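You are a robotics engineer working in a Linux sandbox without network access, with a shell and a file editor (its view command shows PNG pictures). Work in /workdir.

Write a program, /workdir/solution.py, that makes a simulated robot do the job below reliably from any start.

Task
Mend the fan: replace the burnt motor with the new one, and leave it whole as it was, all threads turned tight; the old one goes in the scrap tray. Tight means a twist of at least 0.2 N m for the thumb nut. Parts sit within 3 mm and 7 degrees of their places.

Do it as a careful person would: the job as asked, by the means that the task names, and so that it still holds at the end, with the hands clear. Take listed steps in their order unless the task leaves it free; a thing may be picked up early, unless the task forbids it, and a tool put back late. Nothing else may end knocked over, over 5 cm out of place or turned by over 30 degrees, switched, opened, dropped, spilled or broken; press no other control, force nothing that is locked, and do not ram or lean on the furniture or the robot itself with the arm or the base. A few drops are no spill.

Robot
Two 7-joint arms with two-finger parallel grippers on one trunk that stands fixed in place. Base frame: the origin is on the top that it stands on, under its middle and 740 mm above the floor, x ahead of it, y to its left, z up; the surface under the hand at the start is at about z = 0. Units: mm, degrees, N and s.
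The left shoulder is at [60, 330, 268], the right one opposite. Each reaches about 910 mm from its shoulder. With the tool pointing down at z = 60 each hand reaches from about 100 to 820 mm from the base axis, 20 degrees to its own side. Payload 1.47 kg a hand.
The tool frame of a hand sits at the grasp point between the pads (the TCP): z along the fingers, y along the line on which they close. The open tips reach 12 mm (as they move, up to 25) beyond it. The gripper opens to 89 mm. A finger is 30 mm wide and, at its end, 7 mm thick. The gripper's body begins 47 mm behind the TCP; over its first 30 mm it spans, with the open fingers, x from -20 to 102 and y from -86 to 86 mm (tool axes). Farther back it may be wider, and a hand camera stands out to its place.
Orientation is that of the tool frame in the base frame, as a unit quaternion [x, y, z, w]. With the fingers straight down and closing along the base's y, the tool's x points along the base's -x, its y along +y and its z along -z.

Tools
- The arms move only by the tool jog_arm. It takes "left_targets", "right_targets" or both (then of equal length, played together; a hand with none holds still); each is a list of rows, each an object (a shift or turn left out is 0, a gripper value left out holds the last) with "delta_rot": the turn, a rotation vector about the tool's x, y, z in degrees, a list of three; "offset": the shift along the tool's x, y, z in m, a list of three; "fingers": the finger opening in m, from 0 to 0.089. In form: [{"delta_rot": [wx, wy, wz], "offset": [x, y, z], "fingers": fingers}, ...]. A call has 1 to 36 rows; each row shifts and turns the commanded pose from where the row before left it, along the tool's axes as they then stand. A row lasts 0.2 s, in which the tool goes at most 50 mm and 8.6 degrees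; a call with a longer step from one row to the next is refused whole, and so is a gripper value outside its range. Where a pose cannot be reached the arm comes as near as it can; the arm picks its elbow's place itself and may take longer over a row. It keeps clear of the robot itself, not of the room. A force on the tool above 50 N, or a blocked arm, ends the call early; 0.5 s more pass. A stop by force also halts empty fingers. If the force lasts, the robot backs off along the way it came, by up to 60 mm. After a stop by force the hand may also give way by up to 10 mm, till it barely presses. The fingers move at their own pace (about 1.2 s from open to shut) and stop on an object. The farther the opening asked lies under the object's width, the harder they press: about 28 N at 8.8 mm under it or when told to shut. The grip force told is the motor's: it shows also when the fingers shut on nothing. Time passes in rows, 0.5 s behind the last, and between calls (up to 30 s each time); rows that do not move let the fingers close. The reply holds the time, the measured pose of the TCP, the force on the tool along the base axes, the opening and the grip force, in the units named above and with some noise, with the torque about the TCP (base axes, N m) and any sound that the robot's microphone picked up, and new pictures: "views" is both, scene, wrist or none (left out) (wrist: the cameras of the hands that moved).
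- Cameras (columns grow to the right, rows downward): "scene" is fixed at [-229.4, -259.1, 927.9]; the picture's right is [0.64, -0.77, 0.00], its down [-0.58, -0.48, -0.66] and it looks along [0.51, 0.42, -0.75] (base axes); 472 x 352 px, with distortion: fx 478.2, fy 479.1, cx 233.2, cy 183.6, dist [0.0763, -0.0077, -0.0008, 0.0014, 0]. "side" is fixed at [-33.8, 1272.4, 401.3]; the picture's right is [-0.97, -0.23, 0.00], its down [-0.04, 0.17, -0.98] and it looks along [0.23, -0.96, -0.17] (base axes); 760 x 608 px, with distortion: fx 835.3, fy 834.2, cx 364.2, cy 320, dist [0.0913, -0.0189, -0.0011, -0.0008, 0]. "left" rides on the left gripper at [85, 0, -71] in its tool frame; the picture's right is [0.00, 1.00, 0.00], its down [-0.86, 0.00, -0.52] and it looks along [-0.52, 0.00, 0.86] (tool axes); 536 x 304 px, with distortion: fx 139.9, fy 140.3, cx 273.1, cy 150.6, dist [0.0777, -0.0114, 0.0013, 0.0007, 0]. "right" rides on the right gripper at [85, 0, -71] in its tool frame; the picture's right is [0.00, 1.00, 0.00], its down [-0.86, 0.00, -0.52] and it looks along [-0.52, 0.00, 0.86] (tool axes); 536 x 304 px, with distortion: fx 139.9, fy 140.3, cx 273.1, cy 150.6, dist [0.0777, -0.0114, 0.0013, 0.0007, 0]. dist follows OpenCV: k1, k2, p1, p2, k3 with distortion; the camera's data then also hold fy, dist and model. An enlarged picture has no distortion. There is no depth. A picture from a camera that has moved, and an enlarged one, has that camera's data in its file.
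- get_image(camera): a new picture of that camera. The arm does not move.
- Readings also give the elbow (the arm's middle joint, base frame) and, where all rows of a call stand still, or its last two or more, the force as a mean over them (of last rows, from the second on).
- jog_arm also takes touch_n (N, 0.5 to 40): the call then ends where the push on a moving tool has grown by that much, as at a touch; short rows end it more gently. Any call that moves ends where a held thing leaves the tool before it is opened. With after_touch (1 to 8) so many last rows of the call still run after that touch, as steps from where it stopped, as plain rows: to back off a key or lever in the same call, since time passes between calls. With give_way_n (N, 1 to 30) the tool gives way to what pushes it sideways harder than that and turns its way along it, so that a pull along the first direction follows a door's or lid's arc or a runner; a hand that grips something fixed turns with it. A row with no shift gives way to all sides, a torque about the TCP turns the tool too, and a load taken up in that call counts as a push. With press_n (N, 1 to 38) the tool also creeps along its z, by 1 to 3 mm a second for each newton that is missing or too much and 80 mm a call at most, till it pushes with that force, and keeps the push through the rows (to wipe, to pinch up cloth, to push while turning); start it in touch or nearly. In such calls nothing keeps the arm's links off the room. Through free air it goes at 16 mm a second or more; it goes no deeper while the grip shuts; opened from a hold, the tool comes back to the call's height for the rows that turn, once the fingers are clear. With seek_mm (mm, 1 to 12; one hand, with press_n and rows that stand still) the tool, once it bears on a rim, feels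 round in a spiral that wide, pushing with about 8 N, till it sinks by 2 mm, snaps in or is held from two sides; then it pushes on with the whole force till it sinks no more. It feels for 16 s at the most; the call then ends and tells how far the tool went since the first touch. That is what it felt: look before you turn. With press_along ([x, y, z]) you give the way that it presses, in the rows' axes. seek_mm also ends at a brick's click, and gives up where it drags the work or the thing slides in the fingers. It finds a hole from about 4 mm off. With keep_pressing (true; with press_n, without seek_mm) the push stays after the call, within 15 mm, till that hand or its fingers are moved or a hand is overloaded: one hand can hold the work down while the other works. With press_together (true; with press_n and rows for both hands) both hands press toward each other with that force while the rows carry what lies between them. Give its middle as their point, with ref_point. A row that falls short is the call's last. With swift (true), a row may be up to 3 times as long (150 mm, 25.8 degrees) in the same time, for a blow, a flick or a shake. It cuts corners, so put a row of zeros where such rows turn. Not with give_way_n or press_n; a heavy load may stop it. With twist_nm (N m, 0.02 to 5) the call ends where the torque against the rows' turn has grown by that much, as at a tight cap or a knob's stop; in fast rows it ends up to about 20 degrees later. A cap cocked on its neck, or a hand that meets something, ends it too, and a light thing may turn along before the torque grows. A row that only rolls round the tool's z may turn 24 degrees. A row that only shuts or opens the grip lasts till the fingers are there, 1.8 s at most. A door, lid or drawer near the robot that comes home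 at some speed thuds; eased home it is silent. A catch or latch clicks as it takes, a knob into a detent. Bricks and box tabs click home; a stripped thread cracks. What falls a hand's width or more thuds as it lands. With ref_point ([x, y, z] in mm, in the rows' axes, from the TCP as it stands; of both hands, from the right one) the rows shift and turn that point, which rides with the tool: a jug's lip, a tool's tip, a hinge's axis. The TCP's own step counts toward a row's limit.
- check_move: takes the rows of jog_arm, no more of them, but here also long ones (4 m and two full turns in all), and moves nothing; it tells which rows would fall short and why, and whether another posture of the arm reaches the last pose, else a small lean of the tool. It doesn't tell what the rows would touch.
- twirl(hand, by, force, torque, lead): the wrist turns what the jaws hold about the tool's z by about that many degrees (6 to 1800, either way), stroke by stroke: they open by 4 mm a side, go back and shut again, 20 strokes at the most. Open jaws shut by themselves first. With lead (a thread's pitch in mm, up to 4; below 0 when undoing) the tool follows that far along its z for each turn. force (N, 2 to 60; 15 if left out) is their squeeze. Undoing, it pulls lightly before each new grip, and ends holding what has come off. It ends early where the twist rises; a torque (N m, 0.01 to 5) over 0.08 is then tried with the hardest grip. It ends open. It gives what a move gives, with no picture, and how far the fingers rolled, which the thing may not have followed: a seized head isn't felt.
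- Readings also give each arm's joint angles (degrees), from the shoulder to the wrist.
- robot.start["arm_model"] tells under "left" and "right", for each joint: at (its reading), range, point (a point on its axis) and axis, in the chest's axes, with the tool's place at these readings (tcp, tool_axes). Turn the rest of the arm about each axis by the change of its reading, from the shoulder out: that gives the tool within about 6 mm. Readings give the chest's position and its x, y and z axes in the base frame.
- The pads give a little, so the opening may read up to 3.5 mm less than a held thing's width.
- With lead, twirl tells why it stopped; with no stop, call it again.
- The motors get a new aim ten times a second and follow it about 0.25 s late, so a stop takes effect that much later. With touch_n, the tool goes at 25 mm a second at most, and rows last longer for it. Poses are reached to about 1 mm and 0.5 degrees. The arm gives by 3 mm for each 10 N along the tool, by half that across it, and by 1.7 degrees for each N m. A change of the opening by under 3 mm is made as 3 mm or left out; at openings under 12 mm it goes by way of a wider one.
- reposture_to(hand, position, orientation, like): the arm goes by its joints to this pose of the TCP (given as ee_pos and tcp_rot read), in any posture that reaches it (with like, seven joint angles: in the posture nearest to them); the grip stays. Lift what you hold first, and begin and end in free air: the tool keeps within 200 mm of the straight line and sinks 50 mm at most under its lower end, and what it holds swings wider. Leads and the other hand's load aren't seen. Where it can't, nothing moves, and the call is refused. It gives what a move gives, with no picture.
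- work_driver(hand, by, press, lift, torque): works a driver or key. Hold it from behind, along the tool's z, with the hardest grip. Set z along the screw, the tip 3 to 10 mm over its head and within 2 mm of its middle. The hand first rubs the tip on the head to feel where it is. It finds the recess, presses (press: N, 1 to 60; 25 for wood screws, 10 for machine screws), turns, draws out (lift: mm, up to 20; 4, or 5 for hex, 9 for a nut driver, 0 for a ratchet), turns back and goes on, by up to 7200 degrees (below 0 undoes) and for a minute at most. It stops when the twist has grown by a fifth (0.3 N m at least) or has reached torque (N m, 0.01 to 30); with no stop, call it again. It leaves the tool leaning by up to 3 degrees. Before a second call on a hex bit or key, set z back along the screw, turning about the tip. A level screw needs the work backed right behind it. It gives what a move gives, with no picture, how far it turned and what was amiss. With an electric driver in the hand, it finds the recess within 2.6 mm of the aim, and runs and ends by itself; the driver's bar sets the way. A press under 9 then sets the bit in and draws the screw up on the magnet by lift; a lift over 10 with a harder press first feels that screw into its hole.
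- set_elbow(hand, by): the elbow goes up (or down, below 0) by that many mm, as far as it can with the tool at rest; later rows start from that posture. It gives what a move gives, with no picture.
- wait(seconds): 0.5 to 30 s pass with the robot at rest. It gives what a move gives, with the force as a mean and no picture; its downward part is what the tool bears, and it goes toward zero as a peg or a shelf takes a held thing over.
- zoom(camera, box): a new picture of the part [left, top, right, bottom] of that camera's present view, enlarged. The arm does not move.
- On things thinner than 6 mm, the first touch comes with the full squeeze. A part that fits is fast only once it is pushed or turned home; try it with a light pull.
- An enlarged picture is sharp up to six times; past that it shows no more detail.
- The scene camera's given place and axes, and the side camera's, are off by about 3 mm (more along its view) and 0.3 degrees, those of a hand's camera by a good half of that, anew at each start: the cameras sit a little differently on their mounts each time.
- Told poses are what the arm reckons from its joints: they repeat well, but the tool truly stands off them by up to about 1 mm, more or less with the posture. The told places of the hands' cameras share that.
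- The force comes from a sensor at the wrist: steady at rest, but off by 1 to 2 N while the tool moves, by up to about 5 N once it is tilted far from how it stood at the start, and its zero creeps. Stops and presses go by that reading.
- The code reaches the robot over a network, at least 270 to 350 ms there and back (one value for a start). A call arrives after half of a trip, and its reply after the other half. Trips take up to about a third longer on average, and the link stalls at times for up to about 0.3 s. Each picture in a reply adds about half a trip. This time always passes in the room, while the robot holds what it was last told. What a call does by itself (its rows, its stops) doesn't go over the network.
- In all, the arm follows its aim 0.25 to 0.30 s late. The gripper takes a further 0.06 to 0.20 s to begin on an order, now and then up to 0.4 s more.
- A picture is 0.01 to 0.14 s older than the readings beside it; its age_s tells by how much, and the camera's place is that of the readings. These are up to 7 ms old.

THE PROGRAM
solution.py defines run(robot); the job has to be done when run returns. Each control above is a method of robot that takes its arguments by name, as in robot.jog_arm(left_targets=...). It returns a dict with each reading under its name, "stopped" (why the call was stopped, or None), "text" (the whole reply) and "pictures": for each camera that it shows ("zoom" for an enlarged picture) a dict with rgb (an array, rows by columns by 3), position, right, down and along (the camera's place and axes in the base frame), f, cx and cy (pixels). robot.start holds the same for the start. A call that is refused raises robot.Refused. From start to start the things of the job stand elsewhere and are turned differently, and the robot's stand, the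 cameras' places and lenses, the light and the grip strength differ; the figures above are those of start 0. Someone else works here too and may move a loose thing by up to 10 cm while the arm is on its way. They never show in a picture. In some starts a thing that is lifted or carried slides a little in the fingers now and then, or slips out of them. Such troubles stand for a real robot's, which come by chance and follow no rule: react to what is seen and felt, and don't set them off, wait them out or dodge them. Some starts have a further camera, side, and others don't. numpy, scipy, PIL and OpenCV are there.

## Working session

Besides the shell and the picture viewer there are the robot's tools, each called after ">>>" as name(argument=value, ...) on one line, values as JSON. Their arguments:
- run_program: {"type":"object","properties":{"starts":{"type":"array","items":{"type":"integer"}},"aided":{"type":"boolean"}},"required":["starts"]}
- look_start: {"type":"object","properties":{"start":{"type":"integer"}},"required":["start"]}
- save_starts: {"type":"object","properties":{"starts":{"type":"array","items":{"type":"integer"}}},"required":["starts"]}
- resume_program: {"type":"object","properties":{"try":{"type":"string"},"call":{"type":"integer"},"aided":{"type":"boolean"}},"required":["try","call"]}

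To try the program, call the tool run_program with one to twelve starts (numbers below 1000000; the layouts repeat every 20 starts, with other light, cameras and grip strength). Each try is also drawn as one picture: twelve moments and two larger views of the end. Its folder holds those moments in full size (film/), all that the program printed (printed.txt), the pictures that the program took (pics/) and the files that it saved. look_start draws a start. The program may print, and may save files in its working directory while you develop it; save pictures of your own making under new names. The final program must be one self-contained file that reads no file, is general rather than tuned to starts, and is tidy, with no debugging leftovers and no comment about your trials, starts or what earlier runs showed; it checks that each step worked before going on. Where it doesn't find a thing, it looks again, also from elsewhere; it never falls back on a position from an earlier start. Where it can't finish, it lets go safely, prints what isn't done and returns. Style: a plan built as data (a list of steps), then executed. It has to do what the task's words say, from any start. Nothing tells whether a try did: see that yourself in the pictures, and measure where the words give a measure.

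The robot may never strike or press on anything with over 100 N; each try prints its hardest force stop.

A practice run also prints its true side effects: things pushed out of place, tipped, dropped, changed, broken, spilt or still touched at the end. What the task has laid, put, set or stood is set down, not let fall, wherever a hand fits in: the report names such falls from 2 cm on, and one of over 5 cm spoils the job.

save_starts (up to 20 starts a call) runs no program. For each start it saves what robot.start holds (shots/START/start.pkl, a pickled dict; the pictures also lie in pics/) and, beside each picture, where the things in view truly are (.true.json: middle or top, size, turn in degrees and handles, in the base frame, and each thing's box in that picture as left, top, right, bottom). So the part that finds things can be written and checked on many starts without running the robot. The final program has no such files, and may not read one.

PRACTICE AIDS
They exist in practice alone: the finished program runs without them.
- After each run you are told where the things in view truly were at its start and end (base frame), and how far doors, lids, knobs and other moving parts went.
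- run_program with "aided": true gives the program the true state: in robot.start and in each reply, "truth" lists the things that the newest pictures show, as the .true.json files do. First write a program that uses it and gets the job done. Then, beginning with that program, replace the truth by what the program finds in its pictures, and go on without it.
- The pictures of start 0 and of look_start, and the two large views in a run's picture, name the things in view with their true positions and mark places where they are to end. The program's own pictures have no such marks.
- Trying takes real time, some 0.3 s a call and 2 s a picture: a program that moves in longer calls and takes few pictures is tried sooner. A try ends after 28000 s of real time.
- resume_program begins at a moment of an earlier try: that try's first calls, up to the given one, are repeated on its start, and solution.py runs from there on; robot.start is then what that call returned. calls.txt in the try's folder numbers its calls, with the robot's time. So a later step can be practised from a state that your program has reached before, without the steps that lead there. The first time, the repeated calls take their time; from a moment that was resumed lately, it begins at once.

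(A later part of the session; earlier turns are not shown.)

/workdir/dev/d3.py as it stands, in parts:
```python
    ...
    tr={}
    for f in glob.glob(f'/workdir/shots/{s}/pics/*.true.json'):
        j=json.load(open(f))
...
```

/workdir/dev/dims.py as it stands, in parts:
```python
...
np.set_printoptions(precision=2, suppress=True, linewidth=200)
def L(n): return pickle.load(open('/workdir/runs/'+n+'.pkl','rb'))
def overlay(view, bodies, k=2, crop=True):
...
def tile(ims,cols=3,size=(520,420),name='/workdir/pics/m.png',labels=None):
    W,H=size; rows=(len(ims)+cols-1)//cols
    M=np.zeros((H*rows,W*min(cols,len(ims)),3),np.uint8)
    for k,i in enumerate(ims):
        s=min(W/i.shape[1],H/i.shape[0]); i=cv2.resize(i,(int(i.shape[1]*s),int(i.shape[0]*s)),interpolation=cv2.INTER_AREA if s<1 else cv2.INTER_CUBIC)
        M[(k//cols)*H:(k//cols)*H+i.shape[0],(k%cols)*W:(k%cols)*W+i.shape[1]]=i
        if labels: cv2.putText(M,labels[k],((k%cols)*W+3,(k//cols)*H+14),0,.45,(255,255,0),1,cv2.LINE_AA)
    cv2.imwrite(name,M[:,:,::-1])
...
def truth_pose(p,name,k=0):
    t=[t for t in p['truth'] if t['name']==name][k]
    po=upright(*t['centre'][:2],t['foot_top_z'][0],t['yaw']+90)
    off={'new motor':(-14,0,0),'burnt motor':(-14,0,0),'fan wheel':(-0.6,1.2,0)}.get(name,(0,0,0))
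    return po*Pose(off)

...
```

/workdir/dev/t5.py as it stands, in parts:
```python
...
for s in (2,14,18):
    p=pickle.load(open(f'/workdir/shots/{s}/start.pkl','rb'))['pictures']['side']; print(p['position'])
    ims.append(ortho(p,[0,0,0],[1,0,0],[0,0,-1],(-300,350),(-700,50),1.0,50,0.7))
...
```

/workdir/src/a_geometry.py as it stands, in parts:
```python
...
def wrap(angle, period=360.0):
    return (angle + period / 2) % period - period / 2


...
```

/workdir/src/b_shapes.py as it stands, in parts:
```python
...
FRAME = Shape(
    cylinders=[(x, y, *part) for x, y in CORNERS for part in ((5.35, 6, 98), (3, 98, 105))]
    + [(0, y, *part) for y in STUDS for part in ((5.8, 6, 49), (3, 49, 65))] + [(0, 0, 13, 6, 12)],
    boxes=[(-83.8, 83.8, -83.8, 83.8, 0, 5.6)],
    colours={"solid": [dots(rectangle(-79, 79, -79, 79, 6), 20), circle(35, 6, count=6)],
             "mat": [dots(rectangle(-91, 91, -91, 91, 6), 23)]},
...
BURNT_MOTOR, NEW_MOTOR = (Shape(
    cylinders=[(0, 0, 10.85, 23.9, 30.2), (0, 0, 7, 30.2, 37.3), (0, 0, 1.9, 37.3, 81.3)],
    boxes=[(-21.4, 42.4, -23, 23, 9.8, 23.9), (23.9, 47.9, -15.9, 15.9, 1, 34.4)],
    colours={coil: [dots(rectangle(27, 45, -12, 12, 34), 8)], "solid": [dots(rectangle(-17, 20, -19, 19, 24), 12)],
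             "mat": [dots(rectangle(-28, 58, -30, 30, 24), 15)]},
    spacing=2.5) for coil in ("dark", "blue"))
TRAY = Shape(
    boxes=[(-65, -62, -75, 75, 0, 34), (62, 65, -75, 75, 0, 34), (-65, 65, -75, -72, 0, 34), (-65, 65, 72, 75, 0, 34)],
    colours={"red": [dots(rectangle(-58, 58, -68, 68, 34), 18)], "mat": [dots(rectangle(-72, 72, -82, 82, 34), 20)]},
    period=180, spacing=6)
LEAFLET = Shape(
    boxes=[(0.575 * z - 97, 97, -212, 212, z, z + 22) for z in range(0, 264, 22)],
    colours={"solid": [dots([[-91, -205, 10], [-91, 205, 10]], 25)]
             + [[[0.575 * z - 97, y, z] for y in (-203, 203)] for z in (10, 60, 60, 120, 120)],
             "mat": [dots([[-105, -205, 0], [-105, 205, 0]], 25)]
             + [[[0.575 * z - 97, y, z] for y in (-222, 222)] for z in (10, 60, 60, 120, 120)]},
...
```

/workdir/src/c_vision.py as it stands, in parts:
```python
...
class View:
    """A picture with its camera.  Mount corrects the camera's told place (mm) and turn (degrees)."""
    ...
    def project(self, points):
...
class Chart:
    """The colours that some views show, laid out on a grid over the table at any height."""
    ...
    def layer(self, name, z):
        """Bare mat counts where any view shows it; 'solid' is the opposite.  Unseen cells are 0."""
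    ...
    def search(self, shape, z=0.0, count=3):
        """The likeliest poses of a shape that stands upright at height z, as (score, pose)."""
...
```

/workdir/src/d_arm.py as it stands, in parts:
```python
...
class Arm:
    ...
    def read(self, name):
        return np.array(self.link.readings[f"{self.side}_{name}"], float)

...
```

>>> run_program(starts=[2,14,5,18], aided=true)

```text
start 2: the program ran to its end; ended at 15 s after 12 calls; force stops 0; side effects: none; picture: runs/018_start2/film.png
truly, at the start (base frame, mm): new motor middle [26.0, 137.0, 41.0], turned 157.0 degrees; motor bridge middle [180.0, 10.0, 46.0], turned -90.0 degrees; fan wheel middle [181.0, 9.0, 86.0], turned -90.0 degrees; thumb nut middle [180.0, 64.0, 60.0], turned -90.0 degrees; fan guard middle [180.0, 10.0, 112.0], turned -90.0 degrees; burnt motor middle [194.0, 10.0, 47.0], turned -90.0 degrees; scrap top [240.0, -350.0, 4.0], turned -90.0 degrees; leaflet middle [394.0, 52.0, 133.0], turned -92.0 degrees; scrap tray middle [240.0, -350.0, 18.0], turned -90.0 degrees; fan frame middle [180.0, 10.0, 53.0], turned -90.0 degrees
truly, at the end (base frame, mm): new motor middle [26.0, 137.0, 41.0], turned 157.0 degrees; motor bridge middle [180.0, 10.0, 46.0], turned -90.0 degrees; fan wheel middle [181.0, 9.0, 86.0], turned -90.0 degrees; thumb nut middle [180.0, 64.0, 60.0], turned -90.0 degrees; thumb nut middle [180.0, -44.0, 60.0], turned -90.0 degrees; fan guard middle [180.0, 10.0, 112.0], turned -90.0 degrees; burnt motor middle [194.0, 10.0, 47.0], turned -90.0 degrees; scrap top [240.0, -350.0, 4.0], turned -90.0 degrees; leaflet middle [394.0, 52.0, 133.0], turned -92.0 degrees; scrap tray middle [240.0, -350.0, 18.0], turned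 -90.0 degrees; fan frame middle [180.0, 10.0, 53.0], turned -90.0 degrees
.4, -0.1, 0.1]
right_ft_torque: [0.01, 0.06, 0.01]
right_grip_width: 88.7
right_gripper_force: 0.0
right_joint angles: [34.8, -49.9, 0.6, 135.2, -8.0, 82.4, 35.5]
right_elbow: [-97.0, -438.1, 496.9]
chest position: [0.1, -0.0, 268.0]
chest axes: [[1.0, 0.0, 0.0], [0.0, 1.0, 0.0], [0.0, 0.0, 1.0]]
None (304, 536, 3) {'position': array([363.6, 198.9, 469.5]), 'right': array([ 0., -1., -0.]), 'down': array([-0.96, -0.  ,  0.27]), 'along': array([-0.27,  0.  , -0.96]), 'f': 139.9, 'cx': 273.1, 'cy': 150.6, 'fy': 140.3, 'dist': array([ 0.08, -0.01,  0.  ,  0.  ,  0.  ]), 'model': 'radial', 'age_s': 0.037} ['stopped', 'text', 'taken', 'truth', 'pictures'] 11.23398733139038
[134, 0, 402, 304] (306, 536, 3) {'position': array([363.6, 198.9, 469.4]), 'right': array([ 0., -1., -0.]), 'down': array([-0.96, -0.  ,  0.27]), 'along': array([-0.27,  0.  , -0.96]), 'f': 150.9, 'cx': 270.1, 'cy': 152.2, 'age_s': 0.022} ['stopped', 'text', '1.08 times; it has an f, cx and cy of its own', 'truth', 'pictures'] 12.451303005218506
[0, 100, 536, 200] (306, 536, 3) {'position': array([363.6, 198.9, 469.5]), 'right': array([ 0., -1., -0.]), 'down': array([-0.96, -0.  ,  0.27]), 'along': array([-0.27,  0.  , -0.96]), 'f': 157.9, 'cx': 273.6, 'cy': 153.8, 'age_s': 0.024} ['stopped', 'text', '1.13 times; it has an f, cx and cy of its own', 'truth', 'pictures'] 13.63357424736023
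None (304, 536, 3) {'position': array([ 363.8, -199.1,  469.6]), 'right': array([ 0., -1., -0.]), 'down': array([-0.96, -0.  ,  0.28]), 'along': array([-0.28,  0.  , -0.96]), 'f': 139.9, 'cx': 273.1, 'cy': 150.6, 'fy': 140.3, 'dist': array([ 0.08, -0.01,  0.  ,  0.  ,  0.  ]), 'model': 'radial', 'age_s': 0.035} ['stopped', 'text', 'taken', 'truth', 'pictures'] 14.72101616859436
[134, 0, 402, 304] (306, 536, 3) {'position': array([ 363.8, -199.1,  469.6]), 'right': array([ 0., -1., -0.]), 'down': array([-0.96, -0.  ,  0.28]), 'along': array([-0.28,  0.  , -0.96]), 'f': 150.9, 'cx': 270.1, 'cy': 152.2, 'age_s': 0.033} ['stopped', 'text', '1.08 times; it has an f, cx and cy of its own', 'truth', 'pictures'] 15.81864333152771
[0, 100, 536, 200] (306, 536, 3) {'position': array([ 363.8, -199.1,  469.6]), 'right': array([ 0., -1., -0.]), 'down': array([-0.96, -0.  ,  0.28]), 'along': array([-0.28,  0.  , -0.96]), 'f': 157.9, 'cx': 273.6, 'cy': 153.8, 'age_s': 0.022} ['stopped', 'text', '1.13 times; it has an f, cx and cy of its own', 'truth', 'pictures'] 16.899733066558838
real 1798677506.7976599 1798677523.7002578

start 14: the program ran to its end; ended at 12 s after 12 calls; force stops 0; side effects: none; picture: runs/018_start14/film.png
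truly, at the start (base frame, mm): new motor middle [72.0, 138.0, 41.0], turned -161.0 degrees; grommet middle [180.0, -140.0, 45.0], turned -90.0 degrees; motor bridge middle [180.0, -140.0, 46.0], turned -90.0 degrees; fan wheel middle [181.0, -141.0, 86.0], turned -90.0 degrees; thumb nut middle [180.0, -86.0, 60.0], turned -90.0 degrees; thumb nut middle [180.0, -194.0, 60.0], turned -90.0 degrees; fan guard middle [180.0, -140.0, 112.0], turned -90.0 degrees; burnt motor middle [194.0, -140.0, 47.0], turned -90.0 degrees; scrap top [240.0, -500.0, 4.0], turned -90.0 degrees; leaflet middle [435.0, -94.0, 133.0], turned -102.0 degrees; scrap tray middle [240.0, -500.0, 18.0], turned -90.0 degrees; fan frame middle [180.0, -140.0, 53.0], turned -90.0 degrees
truly, at the end (base frame, mm): new motor middle [72.0, 138.0, 41.0], turned -161.0 degrees; grommet middle [180.0, -140.0, 45.0], turned -90.0 degrees; motor bridge middle [180.0, -140.0, 46.0], turned -90.0 degrees; fan wheel middle [181.0, -141.0, 86.0], turned -90.0 degrees; thumb nut middle [180.0, -86.0, 60.0], turned -90.0 degrees; thumb nut middle [180.0, -194.0, 60.0], turned -90.0 degrees; fan guard middle [180.0, -140.0, 112.0], turned -90.0 degrees; burnt motor middle [194.0, -140.0, 47.0], turned -90.0 degrees; scrap top [240.0, -500.0, 4.0], turned -90.0 degrees; leaflet middle [435.0, -94.0, 133.0], turned -102.0 degrees; fan frame middle [180.0, -140.0, 53.0], turned -90.0 degrees
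2, -0.1, 0.2]
right_ft_torque: [0.03, 0.04, 0.0]
right_grip_width: 88.8
right_gripper_force: 0.0
right_joint angles: [34.9, -49.9, 0.6, 135.2, -8.2, 82.4, 35.1]
right_elbow: [-97.1, -438.0, 497.1]
chest position: [0.2, -0.0, 268.1]
chest axes: [[1.0, 0.0, 0.0], [0.0, 1.0, 0.0], [0.0, 0.0, 1.0]]
None (304, 536, 3) {'position': array([364.5, 199.4, 470. ]), 'right': array([-0., -1., -0.]), 'down': array([-0.96,  0.  ,  0.28]), 'along': array([-0.28,  0.  , -0.96]), 'f': 139.9, 'cx': 273.1, 'cy': 150.6, 'fy': 140.3, 'dist': array([ 0.08, -0.01,  0.  ,  0.  ,  0.  ]), 'model': 'radial', 'age_s': 0.046} ['stopped', 'text', 'taken', 'truth', 'pictures'] 9.240961074829102
[134, 0, 402, 304] (306, 536, 3) {'position': array([364.5, 199.4, 470. ]), 'right': array([-0., -1., -0.]), 'down': array([-0.96,  0.  ,  0.28]), 'along': array([-0.28,  0.  , -0.96]), 'f': 150.9, 'cx': 270.1, 'cy': 152.2, 'age_s': 0.049} ['stopped', 'text', '1.08 times; it has an f, cx and cy of its own', 'truth', 'pictures'] 10.400009155273438
[0, 100, 536, 200] (306, 536, 3) {'position': array([364.5, 199.4, 470. ]), 'right': array([-0., -1., -0.]), 'down': array([-0.96,  0.  ,  0.28]), 'along': array([-0.28,  0.  , -0.96]), 'f': 157.9, 'cx': 273.6, 'cy': 153.8, 'age_s': 0.032} ['stopped', 'text', '1.13 times; it has an f, cx and cy of its own', 'truth', 'pictures'] 11.401838064193726
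None (304, 536, 3) {'position': array([ 363.8, -200.1,  470.1]), 'right': array([ 0., -1., -0.]), 'down': array([-0.96, -0.  ,  0.28]), 'along': array([-0.28,  0.  , -0.96]), 'f': 139.9, 'cx': 273.1, 'cy': 150.6, 'fy': 140.3, 'dist': array([ 0.08, -0.01,  0.  ,  0.  ,  0.  ]), 'model': 'radial', 'age_s': 0.038} ['stopped', 'text', 'taken', 'truth', 'pictures'] 12.255022287368774
[134, 0, 402, 304] (306, 536, 3) {'position': array([ 363.8, -200.1,  470.1]), 'right': array([ 0., -1., -0.]), 'down': array([-0.96, -0.  ,  0.28]), 'along': array([-0.28,  0.  , -0.96]), 'f': 150.9, 'cx': 270.1, 'cy': 152.2, 'age_s': 0.04} ['stopped', 'text', '1.08 times; it has an f, cx and cy of its own', 'truth', 'pictures'] 13.461951494216919
[0, 100, 536, 200] (306, 536, 3) {'position': array([ 363.8, -200.1,  470.1]), 'right': array([ 0., -1., -0.]), 'down': array([-0.96, -0.  ,  0.28]), 'along': array([-0.28,  0.  , -0.96]), 'f': 157.9, 'cx': 273.6, 'cy': 153.8, 'age_s': 0.043} ['stopped', 'text', '1.13 times; it has an f, cx and cy of its own', 'truth', 'pictures'] 14.541864395141602
real 1798677507.6669776 1798677522.2116838

start 5: the program crashed; ended at 8 s after 6 calls; force stops 0; side effects: none; picture: runs/018_start5/film.png
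truly, at the start (base frame, mm): new motor middle [189.0, 411.0, 41.0], turned -147.0 degrees; grommet middle [180.0, 160.0, 45.0], turned -90.0 degrees; motor bridge middle [180.0, 160.0, 46.0], turned -90.0 degrees; fan wheel middle [181.0, 159.0, 86.0], turned -90.0 degrees; thumb nut middle [180.0, 214.0, 60.0], turned -90.0 degrees; thumb nut middle [180.0, 106.0, 60.0], turned -90.0 degrees; fan guard middle [180.0, 160.0, 112.0], turned -90.0 degrees; burnt motor middle [194.0, 160.0, 47.0], turned -90.0 degrees; scrap top [240.0, -200.0, 4.0], turned -90.0 degrees; leaflet middle [436.0, 35.0, 133.0], turned -91.0 degrees; fan frame middle [180.0, 160.0, 53.0], turned -90.0 degrees; scrap tray middle [240.0, -200.0, 18.0], turned -90.0 degrees
truly, at the end (base frame, mm): new motor middle [189.0, 411.0, 41.0], turned -147.0 degrees; grommet middle [180.0, 160.0, 45.0], turned -90.0 degrees; motor bridge middle [180.0, 160.0, 46.0], turned -90.0 degrees; fan wheel middle [181.0, 159.0, 86.0], turned -90.0 degrees; thumb nut middle [180.0, 214.0, 60.0], turned -90.0 degrees; thumb nut middle [180.0, 106.0, 60.0], turned -90.0 degrees; fan guard middle [180.0, 160.0, 112.0], turned -90.0 degrees; burnt motor middle [194.0, 160.0, 47.0], turned -90.0 degrees; scrap top [240.0, -200.0, 4.0], turned -90.0 degrees; leaflet middle [436.0, 35.0, 133.0], turned -91.0 degrees; fan frame middle [180.0, 160.0, 53.0], turned -90.0 degrees; scrap tray middle [240.0, -200.0, 18.0], turned -90.0 degrees
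2.  18.]
 [  8. -53.  15. 135.   7.  82.  18.]
 [  8. -53.  15. 135.   7.  82.  18.]
 [-35. -69.  30. 133.  33.  96. -12.]
 [-35. -69.  30. 133.  33.  96. -12.]
 [-35. -69.  30. 133.  33.  96. -12.]]
dict_keys(['stopped', 'text', 'every row is in reach', 'truth', 'pictures']) every row is in reach
left hand would fall short: row 2, 3, 4 (row 2: the arm is stretched; short by 151.0 mm and 0.0 degrees; no clear posture reaches the last pose from here)
time_s: 3.9
left_ee_pos: [299.8, 200.0, 379.6]
left_tcp_rot: [0.992, -0.002, 0.13, 0.0]
left_contact_force: [0.2, -0.1, -0.4]
left_ft_torque: [0.03, 0.01, 0.01]
left_grip_width: 88.8
left_gripper_force: 0.1
left_joint angles: [34.7, -49.9, 0.7, 135.2, -8.1, 82.5, 35.2]
left_elbow: [-97.0, 437.9, 497.1]
right_ee_pos: [387.9, 54.9, 315.1]
right_tcp_rot: [0.0, 1.0, 0.0, 0.0]
right_contact_force: [0.1, 0.1, -0.1]
right_ft_torque: [-0.01, 0.03, 0.0]
right_grip_width: 88.8
right_gripper_force: 0.0
right_joint angles: [45.9, 5.1, 3.9, 96.5, -0.3, 78.3, -130.1]
right_elbow: [112.1, -271.0, 555.0]
chest position: [-0.1, -0.1, 267.9]
chest axes: [[1.0, 0.0, 0.0], [0.0, 1.0, 0.0], [0.0, 0.0, 1.0]]
head pan, tilt: [20.0, 66.3]
[[ 65. -53. -15. 134. -24.  89.  54.]
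 [ 65. -53. -15. 134. -24.  89.  54.]
 [ 65. -53. -15. 134. -24.  89.  54.]
 [ 36. -50.   0. 135.  -9.  83.  36.]
 [ 36. -50.   0. 135.  -9.  83.  36.]
 [ 36. -50.   0. 135.  -9.  83.  36.]
 [  8. -53.  15. 135.   7.  82.  19.]
 [  8. -53.  15. 135.   7.  82.  19.]
 [  8. -53.  15. 135.   7.  82.  19.]
 [-35. -69.  30. 133.  33.  96. -11.]
 [-35. -69.  30. 133.  33.  96. -11.]
 [-35. -69.  30. 133.  33.  96. -11.]]
dict_keys(['stopped', 'text', 'every row is in reach', 'truth', 'pictures']) every row is in reach
right hand would fall short: row 1, 2, 3, 4 (row 1: the arm is stretched; short by 33.0 mm and 0.0 degrees; no clear posture reaches the last pose from here)
Traceback (most recent call last):
  File "solution.py", line 733, in run
    arm.swing(goal, j)
    ~~~~~~~~~^^^^^^^^^
  File "solution.py", line 679, in swing
    raise Trouble(f"the {self.side} arm was stopped: {stopped}")
<run_path>.Trouble: the right arm was stopped: stopped (right hand): the arm was blocked (forearm on something outside); the commanded pose is now the measured one

start 18: the program ran to its end; ended at 13 s after 12 calls; force stops 0; side effects: none; picture: runs/018_start18/film.png
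truly, at the start (base frame, mm): new motor middle [59.0, 213.0, 41.0], turned -141.0 degrees; grommet middle [180.0, 10.0, 45.0], turned -90.0 degrees; motor bridge middle [180.0, 10.0, 46.0], turned -90.0 degrees; fan wheel middle [181.0, 9.0, 86.0], turned -90.0 degrees; thumb nut middle [180.0, 64.0, 60.0], turned -90.0 degrees; thumb nut middle [180.0, -44.0, 60.0], turned -90.0 degrees; fan guard middle [180.0, 10.0, 112.0], turned -90.0 degrees; burnt motor middle [194.0, 10.0, 47.0], turned -90.0 degrees; scrap top [240.0, -350.0, 4.0], turned -90.0 degrees; leaflet middle [493.0, -66.0, 133.0], turned -83.0 degrees; scrap tray middle [240.0, -350.0, 18.0], turned -90.0 degrees; fan frame middle [180.0, 10.0, 53.0], turned -90.0 degrees
truly, at the end (base frame, mm): new motor middle [59.0, 213.0, 41.0], turned -141.0 degrees; grommet middle [180.0, 10.0, 45.0], turned -90.0 degrees; motor bridge middle [180.0, 10.0, 46.0], turned -90.0 degrees; fan wheel middle [181.0, 9.0, 86.0], turned -90.0 degrees; thumb nut middle [180.0, 64.0, 60.0], turned -90.0 degrees; thumb nut middle [180.0, -44.0, 60.0], turned -90.0 degrees; fan guard middle [180.0, 10.0, 112.0], turned -90.0 degrees; burnt motor middle [194.0, 10.0, 47.0], turned -90.0 degrees; scrap top [240.0, -350.0, 4.0], turned -90.0 degrees; leaflet middle [493.0, -66.0, 133.0], turned -83.0 degrees; scrap tray middle [240.0, -350.0, 18.0], turned -90.0 degrees; fan frame middle [180.0, 10.0, 53.0], turned -90.0 degrees
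0.2, 0.0, -0.7]
right_ft_torque: [-0.03, -0.04, 0.0]
right_grip_width: 88.7
right_gripper_force: 0.0
right_joint angles: [34.6, -50.1, 0.7, 135.3, -8.0, 82.4, 35.3]
right_elbow: [-98.1, -438.0, 496.0]
chest position: [-0.1, 0.1, 267.9]
chest axes: [[1.0, 0.0, 0.0], [0.0, 1.0, 0.0], [0.0, 0.0, 1.0]]
None (304, 536, 3) {'position': array([363.5, 200. , 469.5]), 'right': array([-0., -1.,  0.]), 'down': array([-0.96,  0.  ,  0.28]), 'along': array([-0.28, -0.  , -0.96]), 'f': 139.9, 'cx': 273.1, 'cy': 150.6, 'fy': 140.3, 'dist': array([ 0.08, -0.01,  0.  ,  0.  ,  0.  ]), 'model': 'radial', 'age_s': 0.024} ['stopped', 'text', 'taken', 'truth', 'pictures'] 11.029648065567017
[134, 0, 402, 304] (306, 536, 3) {'position': array([363.5, 200. , 469.5]), 'right': array([-0., -1.,  0.]), 'down': array([-0.96,  0.  ,  0.28]), 'along': array([-0.28, -0.  , -0.96]), 'f': 150.9, 'cx': 270.1, 'cy': 152.2, 'age_s': 0.015} ['stopped', 'text', '1.08 times; it has an f, cx and cy of its own', 'truth', 'pictures'] 12.245407342910767
[0, 100, 536, 200] (306, 536, 3) {'position': array([363.5, 200. , 469.5]), 'right': array([-0., -1.,  0.]), 'down': array([-0.96,  0.  ,  0.28]), 'along': array([-0.28, -0.  , -0.96]), 'f': 157.9, 'cx': 273.6, 'cy': 153.8, 'age_s': 0.03} ['stopped', 'text', '1.13 times; it has an f, cx and cy of its own', 'truth', 'pictures'] 13.230766773223877
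None (304, 536, 3) {'position': array([ 364. , -200.1,  470. ]), 'right': array([ 0., -1.,  0.]), 'down': array([-0.96, -0.  ,  0.28]), 'along': array([-0.28, -0.  , -0.96]), 'f': 139.9, 'cx': 273.1, 'cy': 150.6, 'fy': 140.3, 'dist': array([ 0.08, -0.01,  0.  ,  0.  ,  0.  ]), 'model': 'radial', 'age_s': 0.029} ['stopped', 'text', 'taken', 'truth', 'pictures'] 14.355626583099365
[134, 0, 402, 304] (306, 536, 3) {'position': array([ 364. , -200.1,  470. ]), 'right': array([ 0., -1.,  0.]), 'down': array([-0.96, -0.  ,  0.28]), 'along': array([-0.28, -0.  , -0.96]), 'f': 150.9, 'cx': 270.1, 'cy': 152.2, 'age_s': 0.03} ['stopped', 'text', '1.08 times; it has an f, cx and cy of its own', 'truth', 'pictures'] 15.422007322311401
[0, 100, 536, 200] (306, 536, 3) {'position': array([ 364. , -200.1,  470. ]), 'right': array([ 0., -1.,  0.]), 'down': array([-0.96, -0.  ,  0.28]), 'along': array([-0.28, -0.  , -0.96]), 'f': 157.9, 'cx': 273.6, 'cy': 153.8, 'age_s': 0.022} ['stopped', 'text', '1.13 times; it has an f, cx and cy of its own', 'truth', 'pictures'] 16.42804980278015
real 1798677507.667376 1798677524.09807
```

View /workdir/runs/018_start5/film.png

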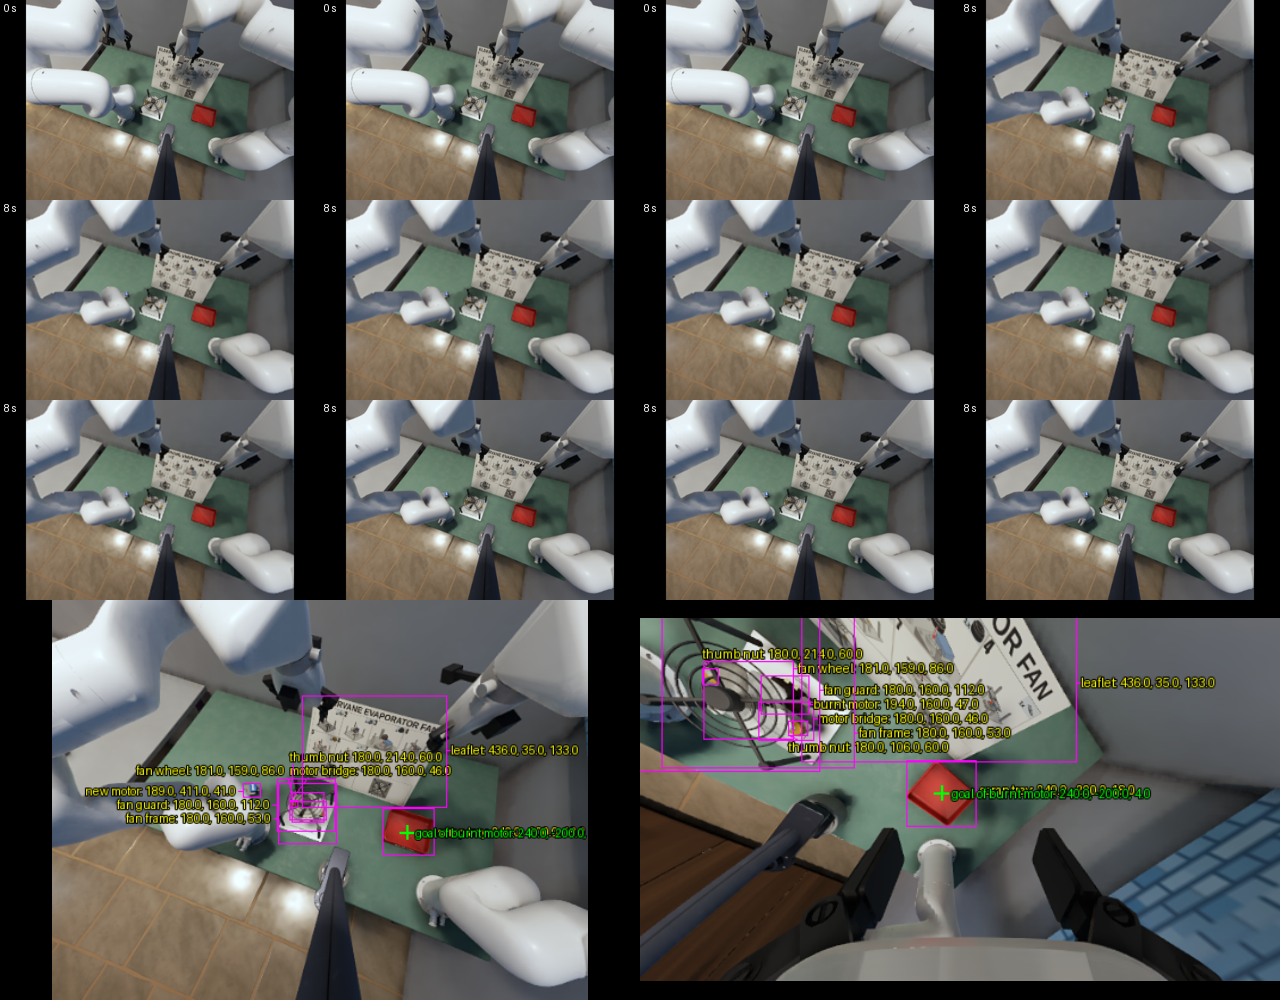

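```bash
cd /workdir; head -40 runs/018_start5/printed.txt | cut -c1-900; cat runs/018_start5/calls.txt | cut -c1-400; ls runs/018_start5 runs/018_start5/film; python - <<'EOF'
import pickle,numpy as np
for s in range(20):
    d=pickle.load(open(f'shots/{s}/start.pkl','rb'))
    print(s,[k for k in d if 'head' in k], d.get('head pan, tilt'), list(d['pictures']), np.round(d['pictures']['scene']['position']), np.round(d['left_ee_pos']), np.round(d['right_ee_pos']))
EOF
```

```text
{'stopped': <class 'NoneType'>, 'text': <class 'str'>, 'time_s': <class 'float'>, 'left_ee_pos': <class 'list'>, 'left_tcp_rot': <class 'list'>, 'left_contact_force': <class 'list'>, 'left_ft_torque': <class 'list'>, 'left_grip_width': <class 'float'>, 'left_gripper_force': <class 'float'>, 'left_joint angles': <class 'list'>, 'left_elbow': <class 'list'>, 'right_ee_pos': <class 'list'>, 'right_tcp_rot': <class 'list'>, 'right_contact_force': <class 'list'>, 'right_ft_torque': <class 'list'>, 'right_grip_width': <class 'float'>, 'right_gripper_force': <class 'float'>, 'right_joint angles': <class 'list'>, 'right_elbow': <class 'list'>, 'chest position': <class 'list'>, 'chest axes': <class 'list'>, 'head pan, tilt': <class 'list'>, 'truth': <class 'list'>, 'pictures': <class 'dict'>, 'arm_model': <class 'dict'>}
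dict_keys(['at', 'range', 'point', 'axis', 'slides', 'tcp', 'tool_axes']) [[-175.  175.]
 [-116.  118.]
 [-175.  175.]
 [  -3.  181.]
 [-175.  175.]
 [ -95.  178.]
 [-175.  175.]] [[-175.  175.]
 [-116.  118.]
 [-175.  175.]
 [  -3.  181.]
 [-175.  175.]
 [ -95.  178.]
 [-175.  175.]] [[ 60.03 329.88 267.9 ]
 [ 60.03 329.88 267.9 ]
 [-70.91 236.23 512.8 ]
 [-28.9  250.61 540.7 ]
 [293.06 387.48 571.7 ]
 [293.06 387.48 571.7 ]
 [362.17 419.36 474.8 ]]
[[ 65. -53. -15. 134. -24.  89.  54.]
 [ 65. -53. -15. 134. -24.  89.  54.]
 [ 65. -53. -15. 134. -24.  89.  54.]
 [ 36. -50.   0. 135.  -9.  83.  36.]
 [ 36. -50.   0. 135.  -9.  83.  36.]
 [ 36. -50.   0. 135.  -9.  83.  36.]
 [  8. -53.  15. 135.   7.  82.  18.]
 [  8. -53.  15. 135.   7.  82.  18.]
 [  8. -53.  15. 135.   7.  82.  18.]
 [-35. -69.  30. 133.  33.  96. -12.]
 [-35. -69.  30. 133.  33.  96. -12.]
 [-35. -69.  30. 133.  33.  96. -12.]]
dict_keys(['stopped', 'text', 'every row is in reach', 'truth', 'pictures']) every row is in reach
left hand would fall short: row 2, 3, 4 (row 2: the arm is stretched; short by 151.0 mm and 0.0 degrees; no clear posture reaches the last pose from here)
time_s: 3.9
left_ee_pos: [299.8, 200.0, 379.6]
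left_tcp_rot: [0.992, -0.002, 0.13, 0.0]
left_contact_force: [0.2, -0.1, -0.4]
left_ft_torque: [0.03, 0.01, 0.01]
left_grip_width: 88.8
1 0.2 s check_move
2 0.5 s check_move
3 3.9 s reposture_to
4 4.3 s check_move
5 4.5 s check_move
6 8.0 s reposture_to
runs/018_start5:
calls.txt
film
film.png
pics
printed.txt
solution.py

runs/018_start5/film:
00_0s.png
01_0s.png
02_0s.png
03_8s.png
04_8s.png
05_8s.png
06_8s.png
07_8s.png
08_8s.png
09_8s.png
10_8s.png
11_8s.png
0 [] None ['scene', 'right', 'left', 'side'] [-229. -259.  928.] [425. 438. 294.] [463. -12. 320.]
1 [] None ['scene', 'right', 'left', 'side'] [ 477.  288. 1028.] [401. 500. 276.] [463.   7. 343.]
2 [] None ['scene', 'right', 'left', 'side'] [228. 178. 997.] [381.  91. 354.] [ 388. -252.  326.]
3 [] None ['scene', 'right', 'left', 'side'] [509. 385. 681.] [318.  42. 381.] [ 316. -232.  371.]
4 ['head pan, tilt'] [-4.3, 66.0] ['scene', 'right', 'left', 'side'] [-101.   -4.  785.] [448. 380. 286.] [463.   1. 320.]
5 ['head pan, tilt'] [20.0, 66.3] ['scene', 'right', 'left', 'side'] [-104.   20.  785.] [363. 420. 325.] [388.  55. 315.]
6 [] None ['scene', 'right', 'left', 'side'] [-88. 324. 828.] [387.  58. 299.] [ 452. -368.  309.]
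7 [] None ['scene', 'right', 'left', 'side'] [ 223.   16. 1055.] [372. 276. 349.] [383. -84. 305.]
8 [] None ['scene', 'right', 'left', 'side'] [-430.  259.  658.] [351. 173. 377.] [ 419. -196.  298.]
9 [] None ['scene', 'right', 'left', 'side'] [   5.  153. 1032.] [387. 253. 351.] [ 362. -149.  369.]
10 [] None ['scene', 'right', 'left', 'side'] [-146.   68. 1014.] [429. 331. 282.] [384. -78. 284.]
11 [] None ['scene', 'right', 'left', 'side'] [ 237.  -20. 1047.] [386. 254. 328.] [388. -46. 310.]
12 [] None ['scene', 'right', 'left', 'side'] [-179.   51. 1366.] [391. 248. 332.] [387. -59. 318.]
13 [] None ['scene', 'right', 'left', 'side'] [-140.   85. 1024.] [314. 234. 381.] [462. -28. 275.]
14 [] None ['scene', 'right', 'left', 'side'] [ 224. -212. 1467.] [391. -11. 380.] [ 392. -464.  373.]
15 [] None ['scene', 'right', 'left', 'side'] [  2. 211. 953.] [346. 182. 336.] [387. -57. 346.]
16 [] None ['scene', 'right', 'left', 'side'] [-116.   -2. 1020.] [396. 391. 335.] [462. -16. 328.]
17 [] None ['scene', 'right', 'left', 'side'] [-222. -468.  853.] [369. 133. 304.] [ 361. -153.  363.]
18 [] None ['scene', 'right', 'left', 'side'] [-215.  318.  872.] [359. 156. 342.] [ 349. -177.  339.]
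19 [] None ['scene', 'right', 'left', 'side'] [-158. -192.  990.] [390.  33. 322.] [ 333. -322.  353.]
```

```bash
cd /workdir; grep -n "twirl" dev/e*.py | cut -c1-220; echo; cat dev/e12.py | cut -c1-200 | head -70; grep -h "twirl" runs/01[1-7]*/printed.txt | cut -c1-420 | head -14
```

```text
dev/e12.py:14:            r = R.twirl(by=1800, force=30, lead=1.0, torque=0.3)
dev/e8.py:11:            r = R.twirl(by=-1800, force=30, lead=-1.0)

def run(robot):
    b = Bot(robot); L, R = b.L, b.Rt
    F = np.array([180, 113.4, 0.]); a = 2.0
    for N, sy in (([250, -60, 0.], -1),):
        N = np.array(N); S = F + rz(a) @ [0, 54 * sy, 0]
        travel(R, N + [0, 0, 200], 180, fingers=36)
        R.go(N + [0, 0, 31]); R.grip(0); R.dz(180)
        R.zoom(R.pos + [0, 0, -20], 4, 'nutheld'); b.truth('thumb nut')
        travel(R, S + [0, 0, 220], 180)
        R.go(S + [0, 0, 105]); R.go(S + [0, 0, 80], touch_n=3)
        b.zoomfix('side', S+[0,0,65], 6, 'side'); b.truth('thumb nut')
        for k in range(4):
            t0 = time.time()
            r = R.twirl(by=1800, force=30, lead=1.0, torque=0.3)
            print('real', time.time() - t0)
            b.zoomfix('side', S+[0,0,65], 6, 'side'); b.truth('thumb nut', 'fan frame')
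            if 'twist' in r['text']: break
[5] twirl {'by': -1800, 'force': 30, 'lead': -1.0} t=242.3 right pos=[182.4  60.2  85. ] yaw=39.7 tilt=-0.2 F=[0.1 0.4 0. ] T=[-0.06  0.01  0.  ] w=37.9 gf=0.0 j=[  40    3   32  140   -3   37 -144] el=[  87 -271  558] 
[6] twirl {'by': -1800, 'force': 30, 'lead': -1.0} t=318.3 right pos=[182.2  59.4  87.6] yaw=49.5 tilt=-0.0 F=[0.  0.5 0.1] T=[-0.07  0.    0.  ] w=37.9 gf=0.1 j=[  33    2   39  141   -2   37 -156] el=[  86 -273  559] 
[7] twirl {'by': -1800, 'force': 30, 'lead': -1.0} t=364.8 right pos=[181.4  59.   94. ] yaw=49.3 tilt=0.2 F=[-0.1  0.1 -0.5] T=[-0.01 -0.01  0.  ] w=24.8 gf=27.9 j=[  31    1   41  140    0   39 -156] el=[  82 -276  560] it has come off its thread and is still held
[20] twirl {'by': -1800, 'force': 30, 'lead': -1.0} t=454.8 right pos=[178.6 168.4  85.2] yaw=90.2 tilt=-0.2 F=[ 0.3  0.1 -0.1] T=[-0.02  0.04  0.  ] w=37.9 gf=0.1 j=[  23   34   59  116  -38   52 -167] el=[ 214 -217  496] 
[21] twirl {'by': -1800, 'force': 30, 'lead': -1.0} t=517.0 right pos=[178.6 167.5  88.4] yaw=90.2 tilt=-0.3 F=[ 0.   0.6 -0.2] T=[-0.09  0.02  0.  ] w=37.9 gf=0.0 j=[  20   36   62  116  -41   53 -166] el=[ 224 -221  491] 
[22] twirl {'by': -1800, 'force': 30, 'lead': -1.0} t=563.4 right pos=[178.  167.2  94.6] yaw=90.0 tilt=-0.6 F=[ 0.   0.6 -0.6] T=[-0.09  0.01 -0.01] w=24.8 gf=27.8 j=[  18   36   64  116  -41   54 -166] el=[ 226 -225  492] it has come off its thread and is still held
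[12] twirl {'by': 1800, 'force': 30, 'lead': 1.0, 'torque': 0.3} t=843.9 right pos=[182.2  59.5  86.3] yaw=99.8 tilt=-0.0 F=[-0.2  0.6  0. ] T=[-0.08 -0.02  0.  ] w=37.9 gf=0.0 j=[ 47   2  26 141  -1  37 154] el=[  84 -271  559] 
[15] twirl {'by': 1800, 'force': 30, 'lead': 1.0, 'torque': 0.3} t=908.6 right pos=[181.8  59.3  84. ] yaw=99.3 tilt=-0.3 F=[-0.2  0.5  0. ] T=[-0.07 -0.02  0.  ] w=37.9 gf=0.1 j=[ 42   2  30 141  -2  36 155] el=[  85 -271  559] 
[18] twirl {'by': 1800, 'force': 30, 'lead': 1.0, 'torque': 0.3} t=956.2 right pos=[181.5  59.2  82.4] yaw=-92.6 tilt=0.2 F=[-0.2  0.3  0. ] T=[-0.03 -0.02  0.  ] w=37.9 gf=0.0 j=[ 36   3  37 141  -3  36 -12] el=[  88 -271  558] the twist at the wrist rose to the torque asked for
```

```bash
cd /workdir; cat > dev/base.py <<'EOF'
import pickle, sys, glob, time, json, os
for f in sorted(glob.glob('/workdir/src/[a-f]_*.py')): exec(compile(open(f).read(), f, 'exec'))
np.set_printoptions(precision=2, suppress=True, linewidth=200)
_src=open('/workdir/dev/dims.py').read()
exec(_src[_src.index('def L(n)'):])
def start_of(s): return pickle.load(open(f'/workdir/shots/{s}/start.pkl','rb'))
def truth_of(s):
    out={}
    for f in glob.glob(f'/workdir/shots/{s}/pics/*.true.json'):
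        d=json.load(open(f))
        for t in (d if isinstance(d,list) else d['things']): out.setdefault(t['name'],t)
    return out
EOF
cat > dev/t6.py <<'EOF'
exec(open('/workdir/dev/base.py').read())
for s in (2,14,18):
    P=pickle.load(open(f'runs/018_start{s}/survey.pkl','rb')); st=start_of(s)
    views=[View(p) for p in P if p['box'] is None]
    t0=time.time()
    for vs in (views, views+[View(st['pictures'][k]) for k in ('left','right')]):
        ch=Chart(vs,(-100,-750),(700,850),3)
        for name,sh,tn in (('frame',FRAME,'fan frame'),('tray',TRAY,'scrap tray'),('leaflet',LEAFLET,'leaflet'),('new',NEW_MOTOR,'new motor')):
            tp=truth_pose(P[0] if any(t['name']==tn for t in P[0]['truth']) else P[3],tn)
            r=ch.search(sh)
            print(s,name,[round(a,2) for a,_ in r],r[0][1].t-tp.t,round(wrap(r[0][1].yaw-tp.yaw,sh.period),1),round(time.time()-t0,1))
    ims=[v.rgb.astype(np.uint8) for v in views]+[np.dstack([ch.layer('mat',0)*255]*3).astype(np.uint8)[::-1,::-1]]
    globals().setdefault('A',[]).extend(ims)
tile(A,3,(536,304))
EOF
python dev/t6.py
```

```text
2 frame [0.81, 0.66, 0.48] [2. 2. 0.] 0.0 0.1
2 tray [0.76, 0.33, 0.29] [2. 5. 0.] 0.0 0.3
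2 leaflet [0.86, 0.63, 0.63] [4. 2. 0.] -1.0 0.7
2 new [0.01, 0.0, 0.0] [ 3.53 -5.89  0.  ] -17.1 0.8
2 frame [0.83, 0.68, 0.48] [-1.  2.  0.] 0.0 1.0
2 tray [0.87, 0.34, 0.31] [2. 5. 0.] 0.0 1.1
2 leaflet [0.87, 0.63, 0.63] [4. 2. 0.] -1.0 1.5
2 new [0.01, 0.0, 0.0] [ 3.53 -5.89  0.  ] -17.1 1.7
14 frame [0.78, 0.6, 0.48] [ 5. -1.  0.] 0.0 0.1Traceback (most recent call last):
  File "/workdir/dev/t6.py", line 9, in <module>
    tp=truth_pose(P[0] if any(t['name']==tn for t in P[0]['truth']) else P[3],tn)
  File "<string>", line 50, in truth_pose
IndexError: list index out of range
```

```bash
cd /workdir; python - <<'EOF'
import json,glob
f=glob.glob('shots/2/pics/*.true.json')[0]; print(open(f).read()[:900])
EOF
cat > dev/t6.py <<'EOF'
exec(open('/workdir/dev/base.py').read())
A=[]
for s in (2,14,18):
    P=pickle.load(open(f'runs/018_start{s}/survey.pkl','rb')); st=start_of(s)
    views=[View(p) for p in P if p['box'] is None]
    ch=Chart(views,(-100,-750),(700,850),3)
    A+=[v.rgb.astype(np.uint8) for v in views]+[np.dstack([ch.layer('mat',0)*255]*3).astype(np.uint8)[::-1,::-1]]
    tp=truth_pose(P[0],'new motor'); px=views[0].project(tp([[36,0,34]]))[0].round().astype(int)
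    print(views[0].rgb[px[1]-2:px[1]+3,px[0]-2:px[0]+3].reshape(-1,3)[::3].tolist())
tile(A,3,(536,304))
EOF
python dev/t6.py
```

```text
{"time_s": 0.0, "things": [{"name": "new motor", "centre": [26.0, 137.0, 41.0], "size": [46.0, 71.0, 82.0], "yaw": 157.0, "tilt": 0, "foot_top_z": [0.0, 82.0], "box": [260, 407, 311, 441]}, {"name": "motor bridge", "centre": [180.0, 10.0, 46.0], "size": [132.0, 34.0, 12.0], "yaw": -90.0, "tilt": 0, "foot_top_z": [40.0, 52.0], "box": [297, 308, 358, 333]}, {"name": "fan wheel", "centre": [181.0, 9.0, 86.0], "size": [108.0, 108.0, 31.0], "yaw": -90.0, "tilt": 0, "foot_top_z": [70.0, 101.0], "box": [301, 278, 360, 337]}, {"name": "thumb nut", "centre": [180.0, 64.0, 60.0], "size": [25.0, 24.0, 17.0], "yaw": -90.0, "tilt": 0, "foot_top_z": [52.0, 69.0], "box": [295, 312, 311, 327]}, {"name": "fan guard", "centre": [180.0, 10.0, 112.0], "size": [155.0, 155.0, 27.0], "yaw": -90.0, "tilt": 0, "foot_top_z": [98.0, 125.0], "box": [277, 249, 368, 357]}, {"name": "burnt motor", "centre": [194.0, 10
[[97.0, 125.0, 168.0], [148.0, 166.0, 204.0], [180.0, 195.0, 222.0], [86.0, 114.0, 154.0], [154.0, 173.0, 204.0], [188.0, 207.0, 233.0], [83.0, 113.0, 149.0], [142.0, 166.0, 195.0], [94.0, 126.0, 132.0]]
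[[113.0, 134.0, 173.0], [121.0, 141.0, 181.0], [161.0, 176.0, 212.0], [105.0, 126.0, 167.0], [178.0, 191.0, 221.0], [96.0, 118.0, 161.0], [172.0, 185.0, 217.0], [117.0, 138.0, 178.0], [137.0, 157.0, 190.0]]
[[196.0, 226.0, 255.0], [98.0, 145.0, 198.0], [199.0, 229.0, 255.0], [98.0, 144.0, 198.0], [147.0, 181.0, 221.0], [121.0, 156.0, 202.0], [196.0, 226.0, 255.0], [118.0, 155.0, 200.0], [181.0, 209.0, 240.0]]
```

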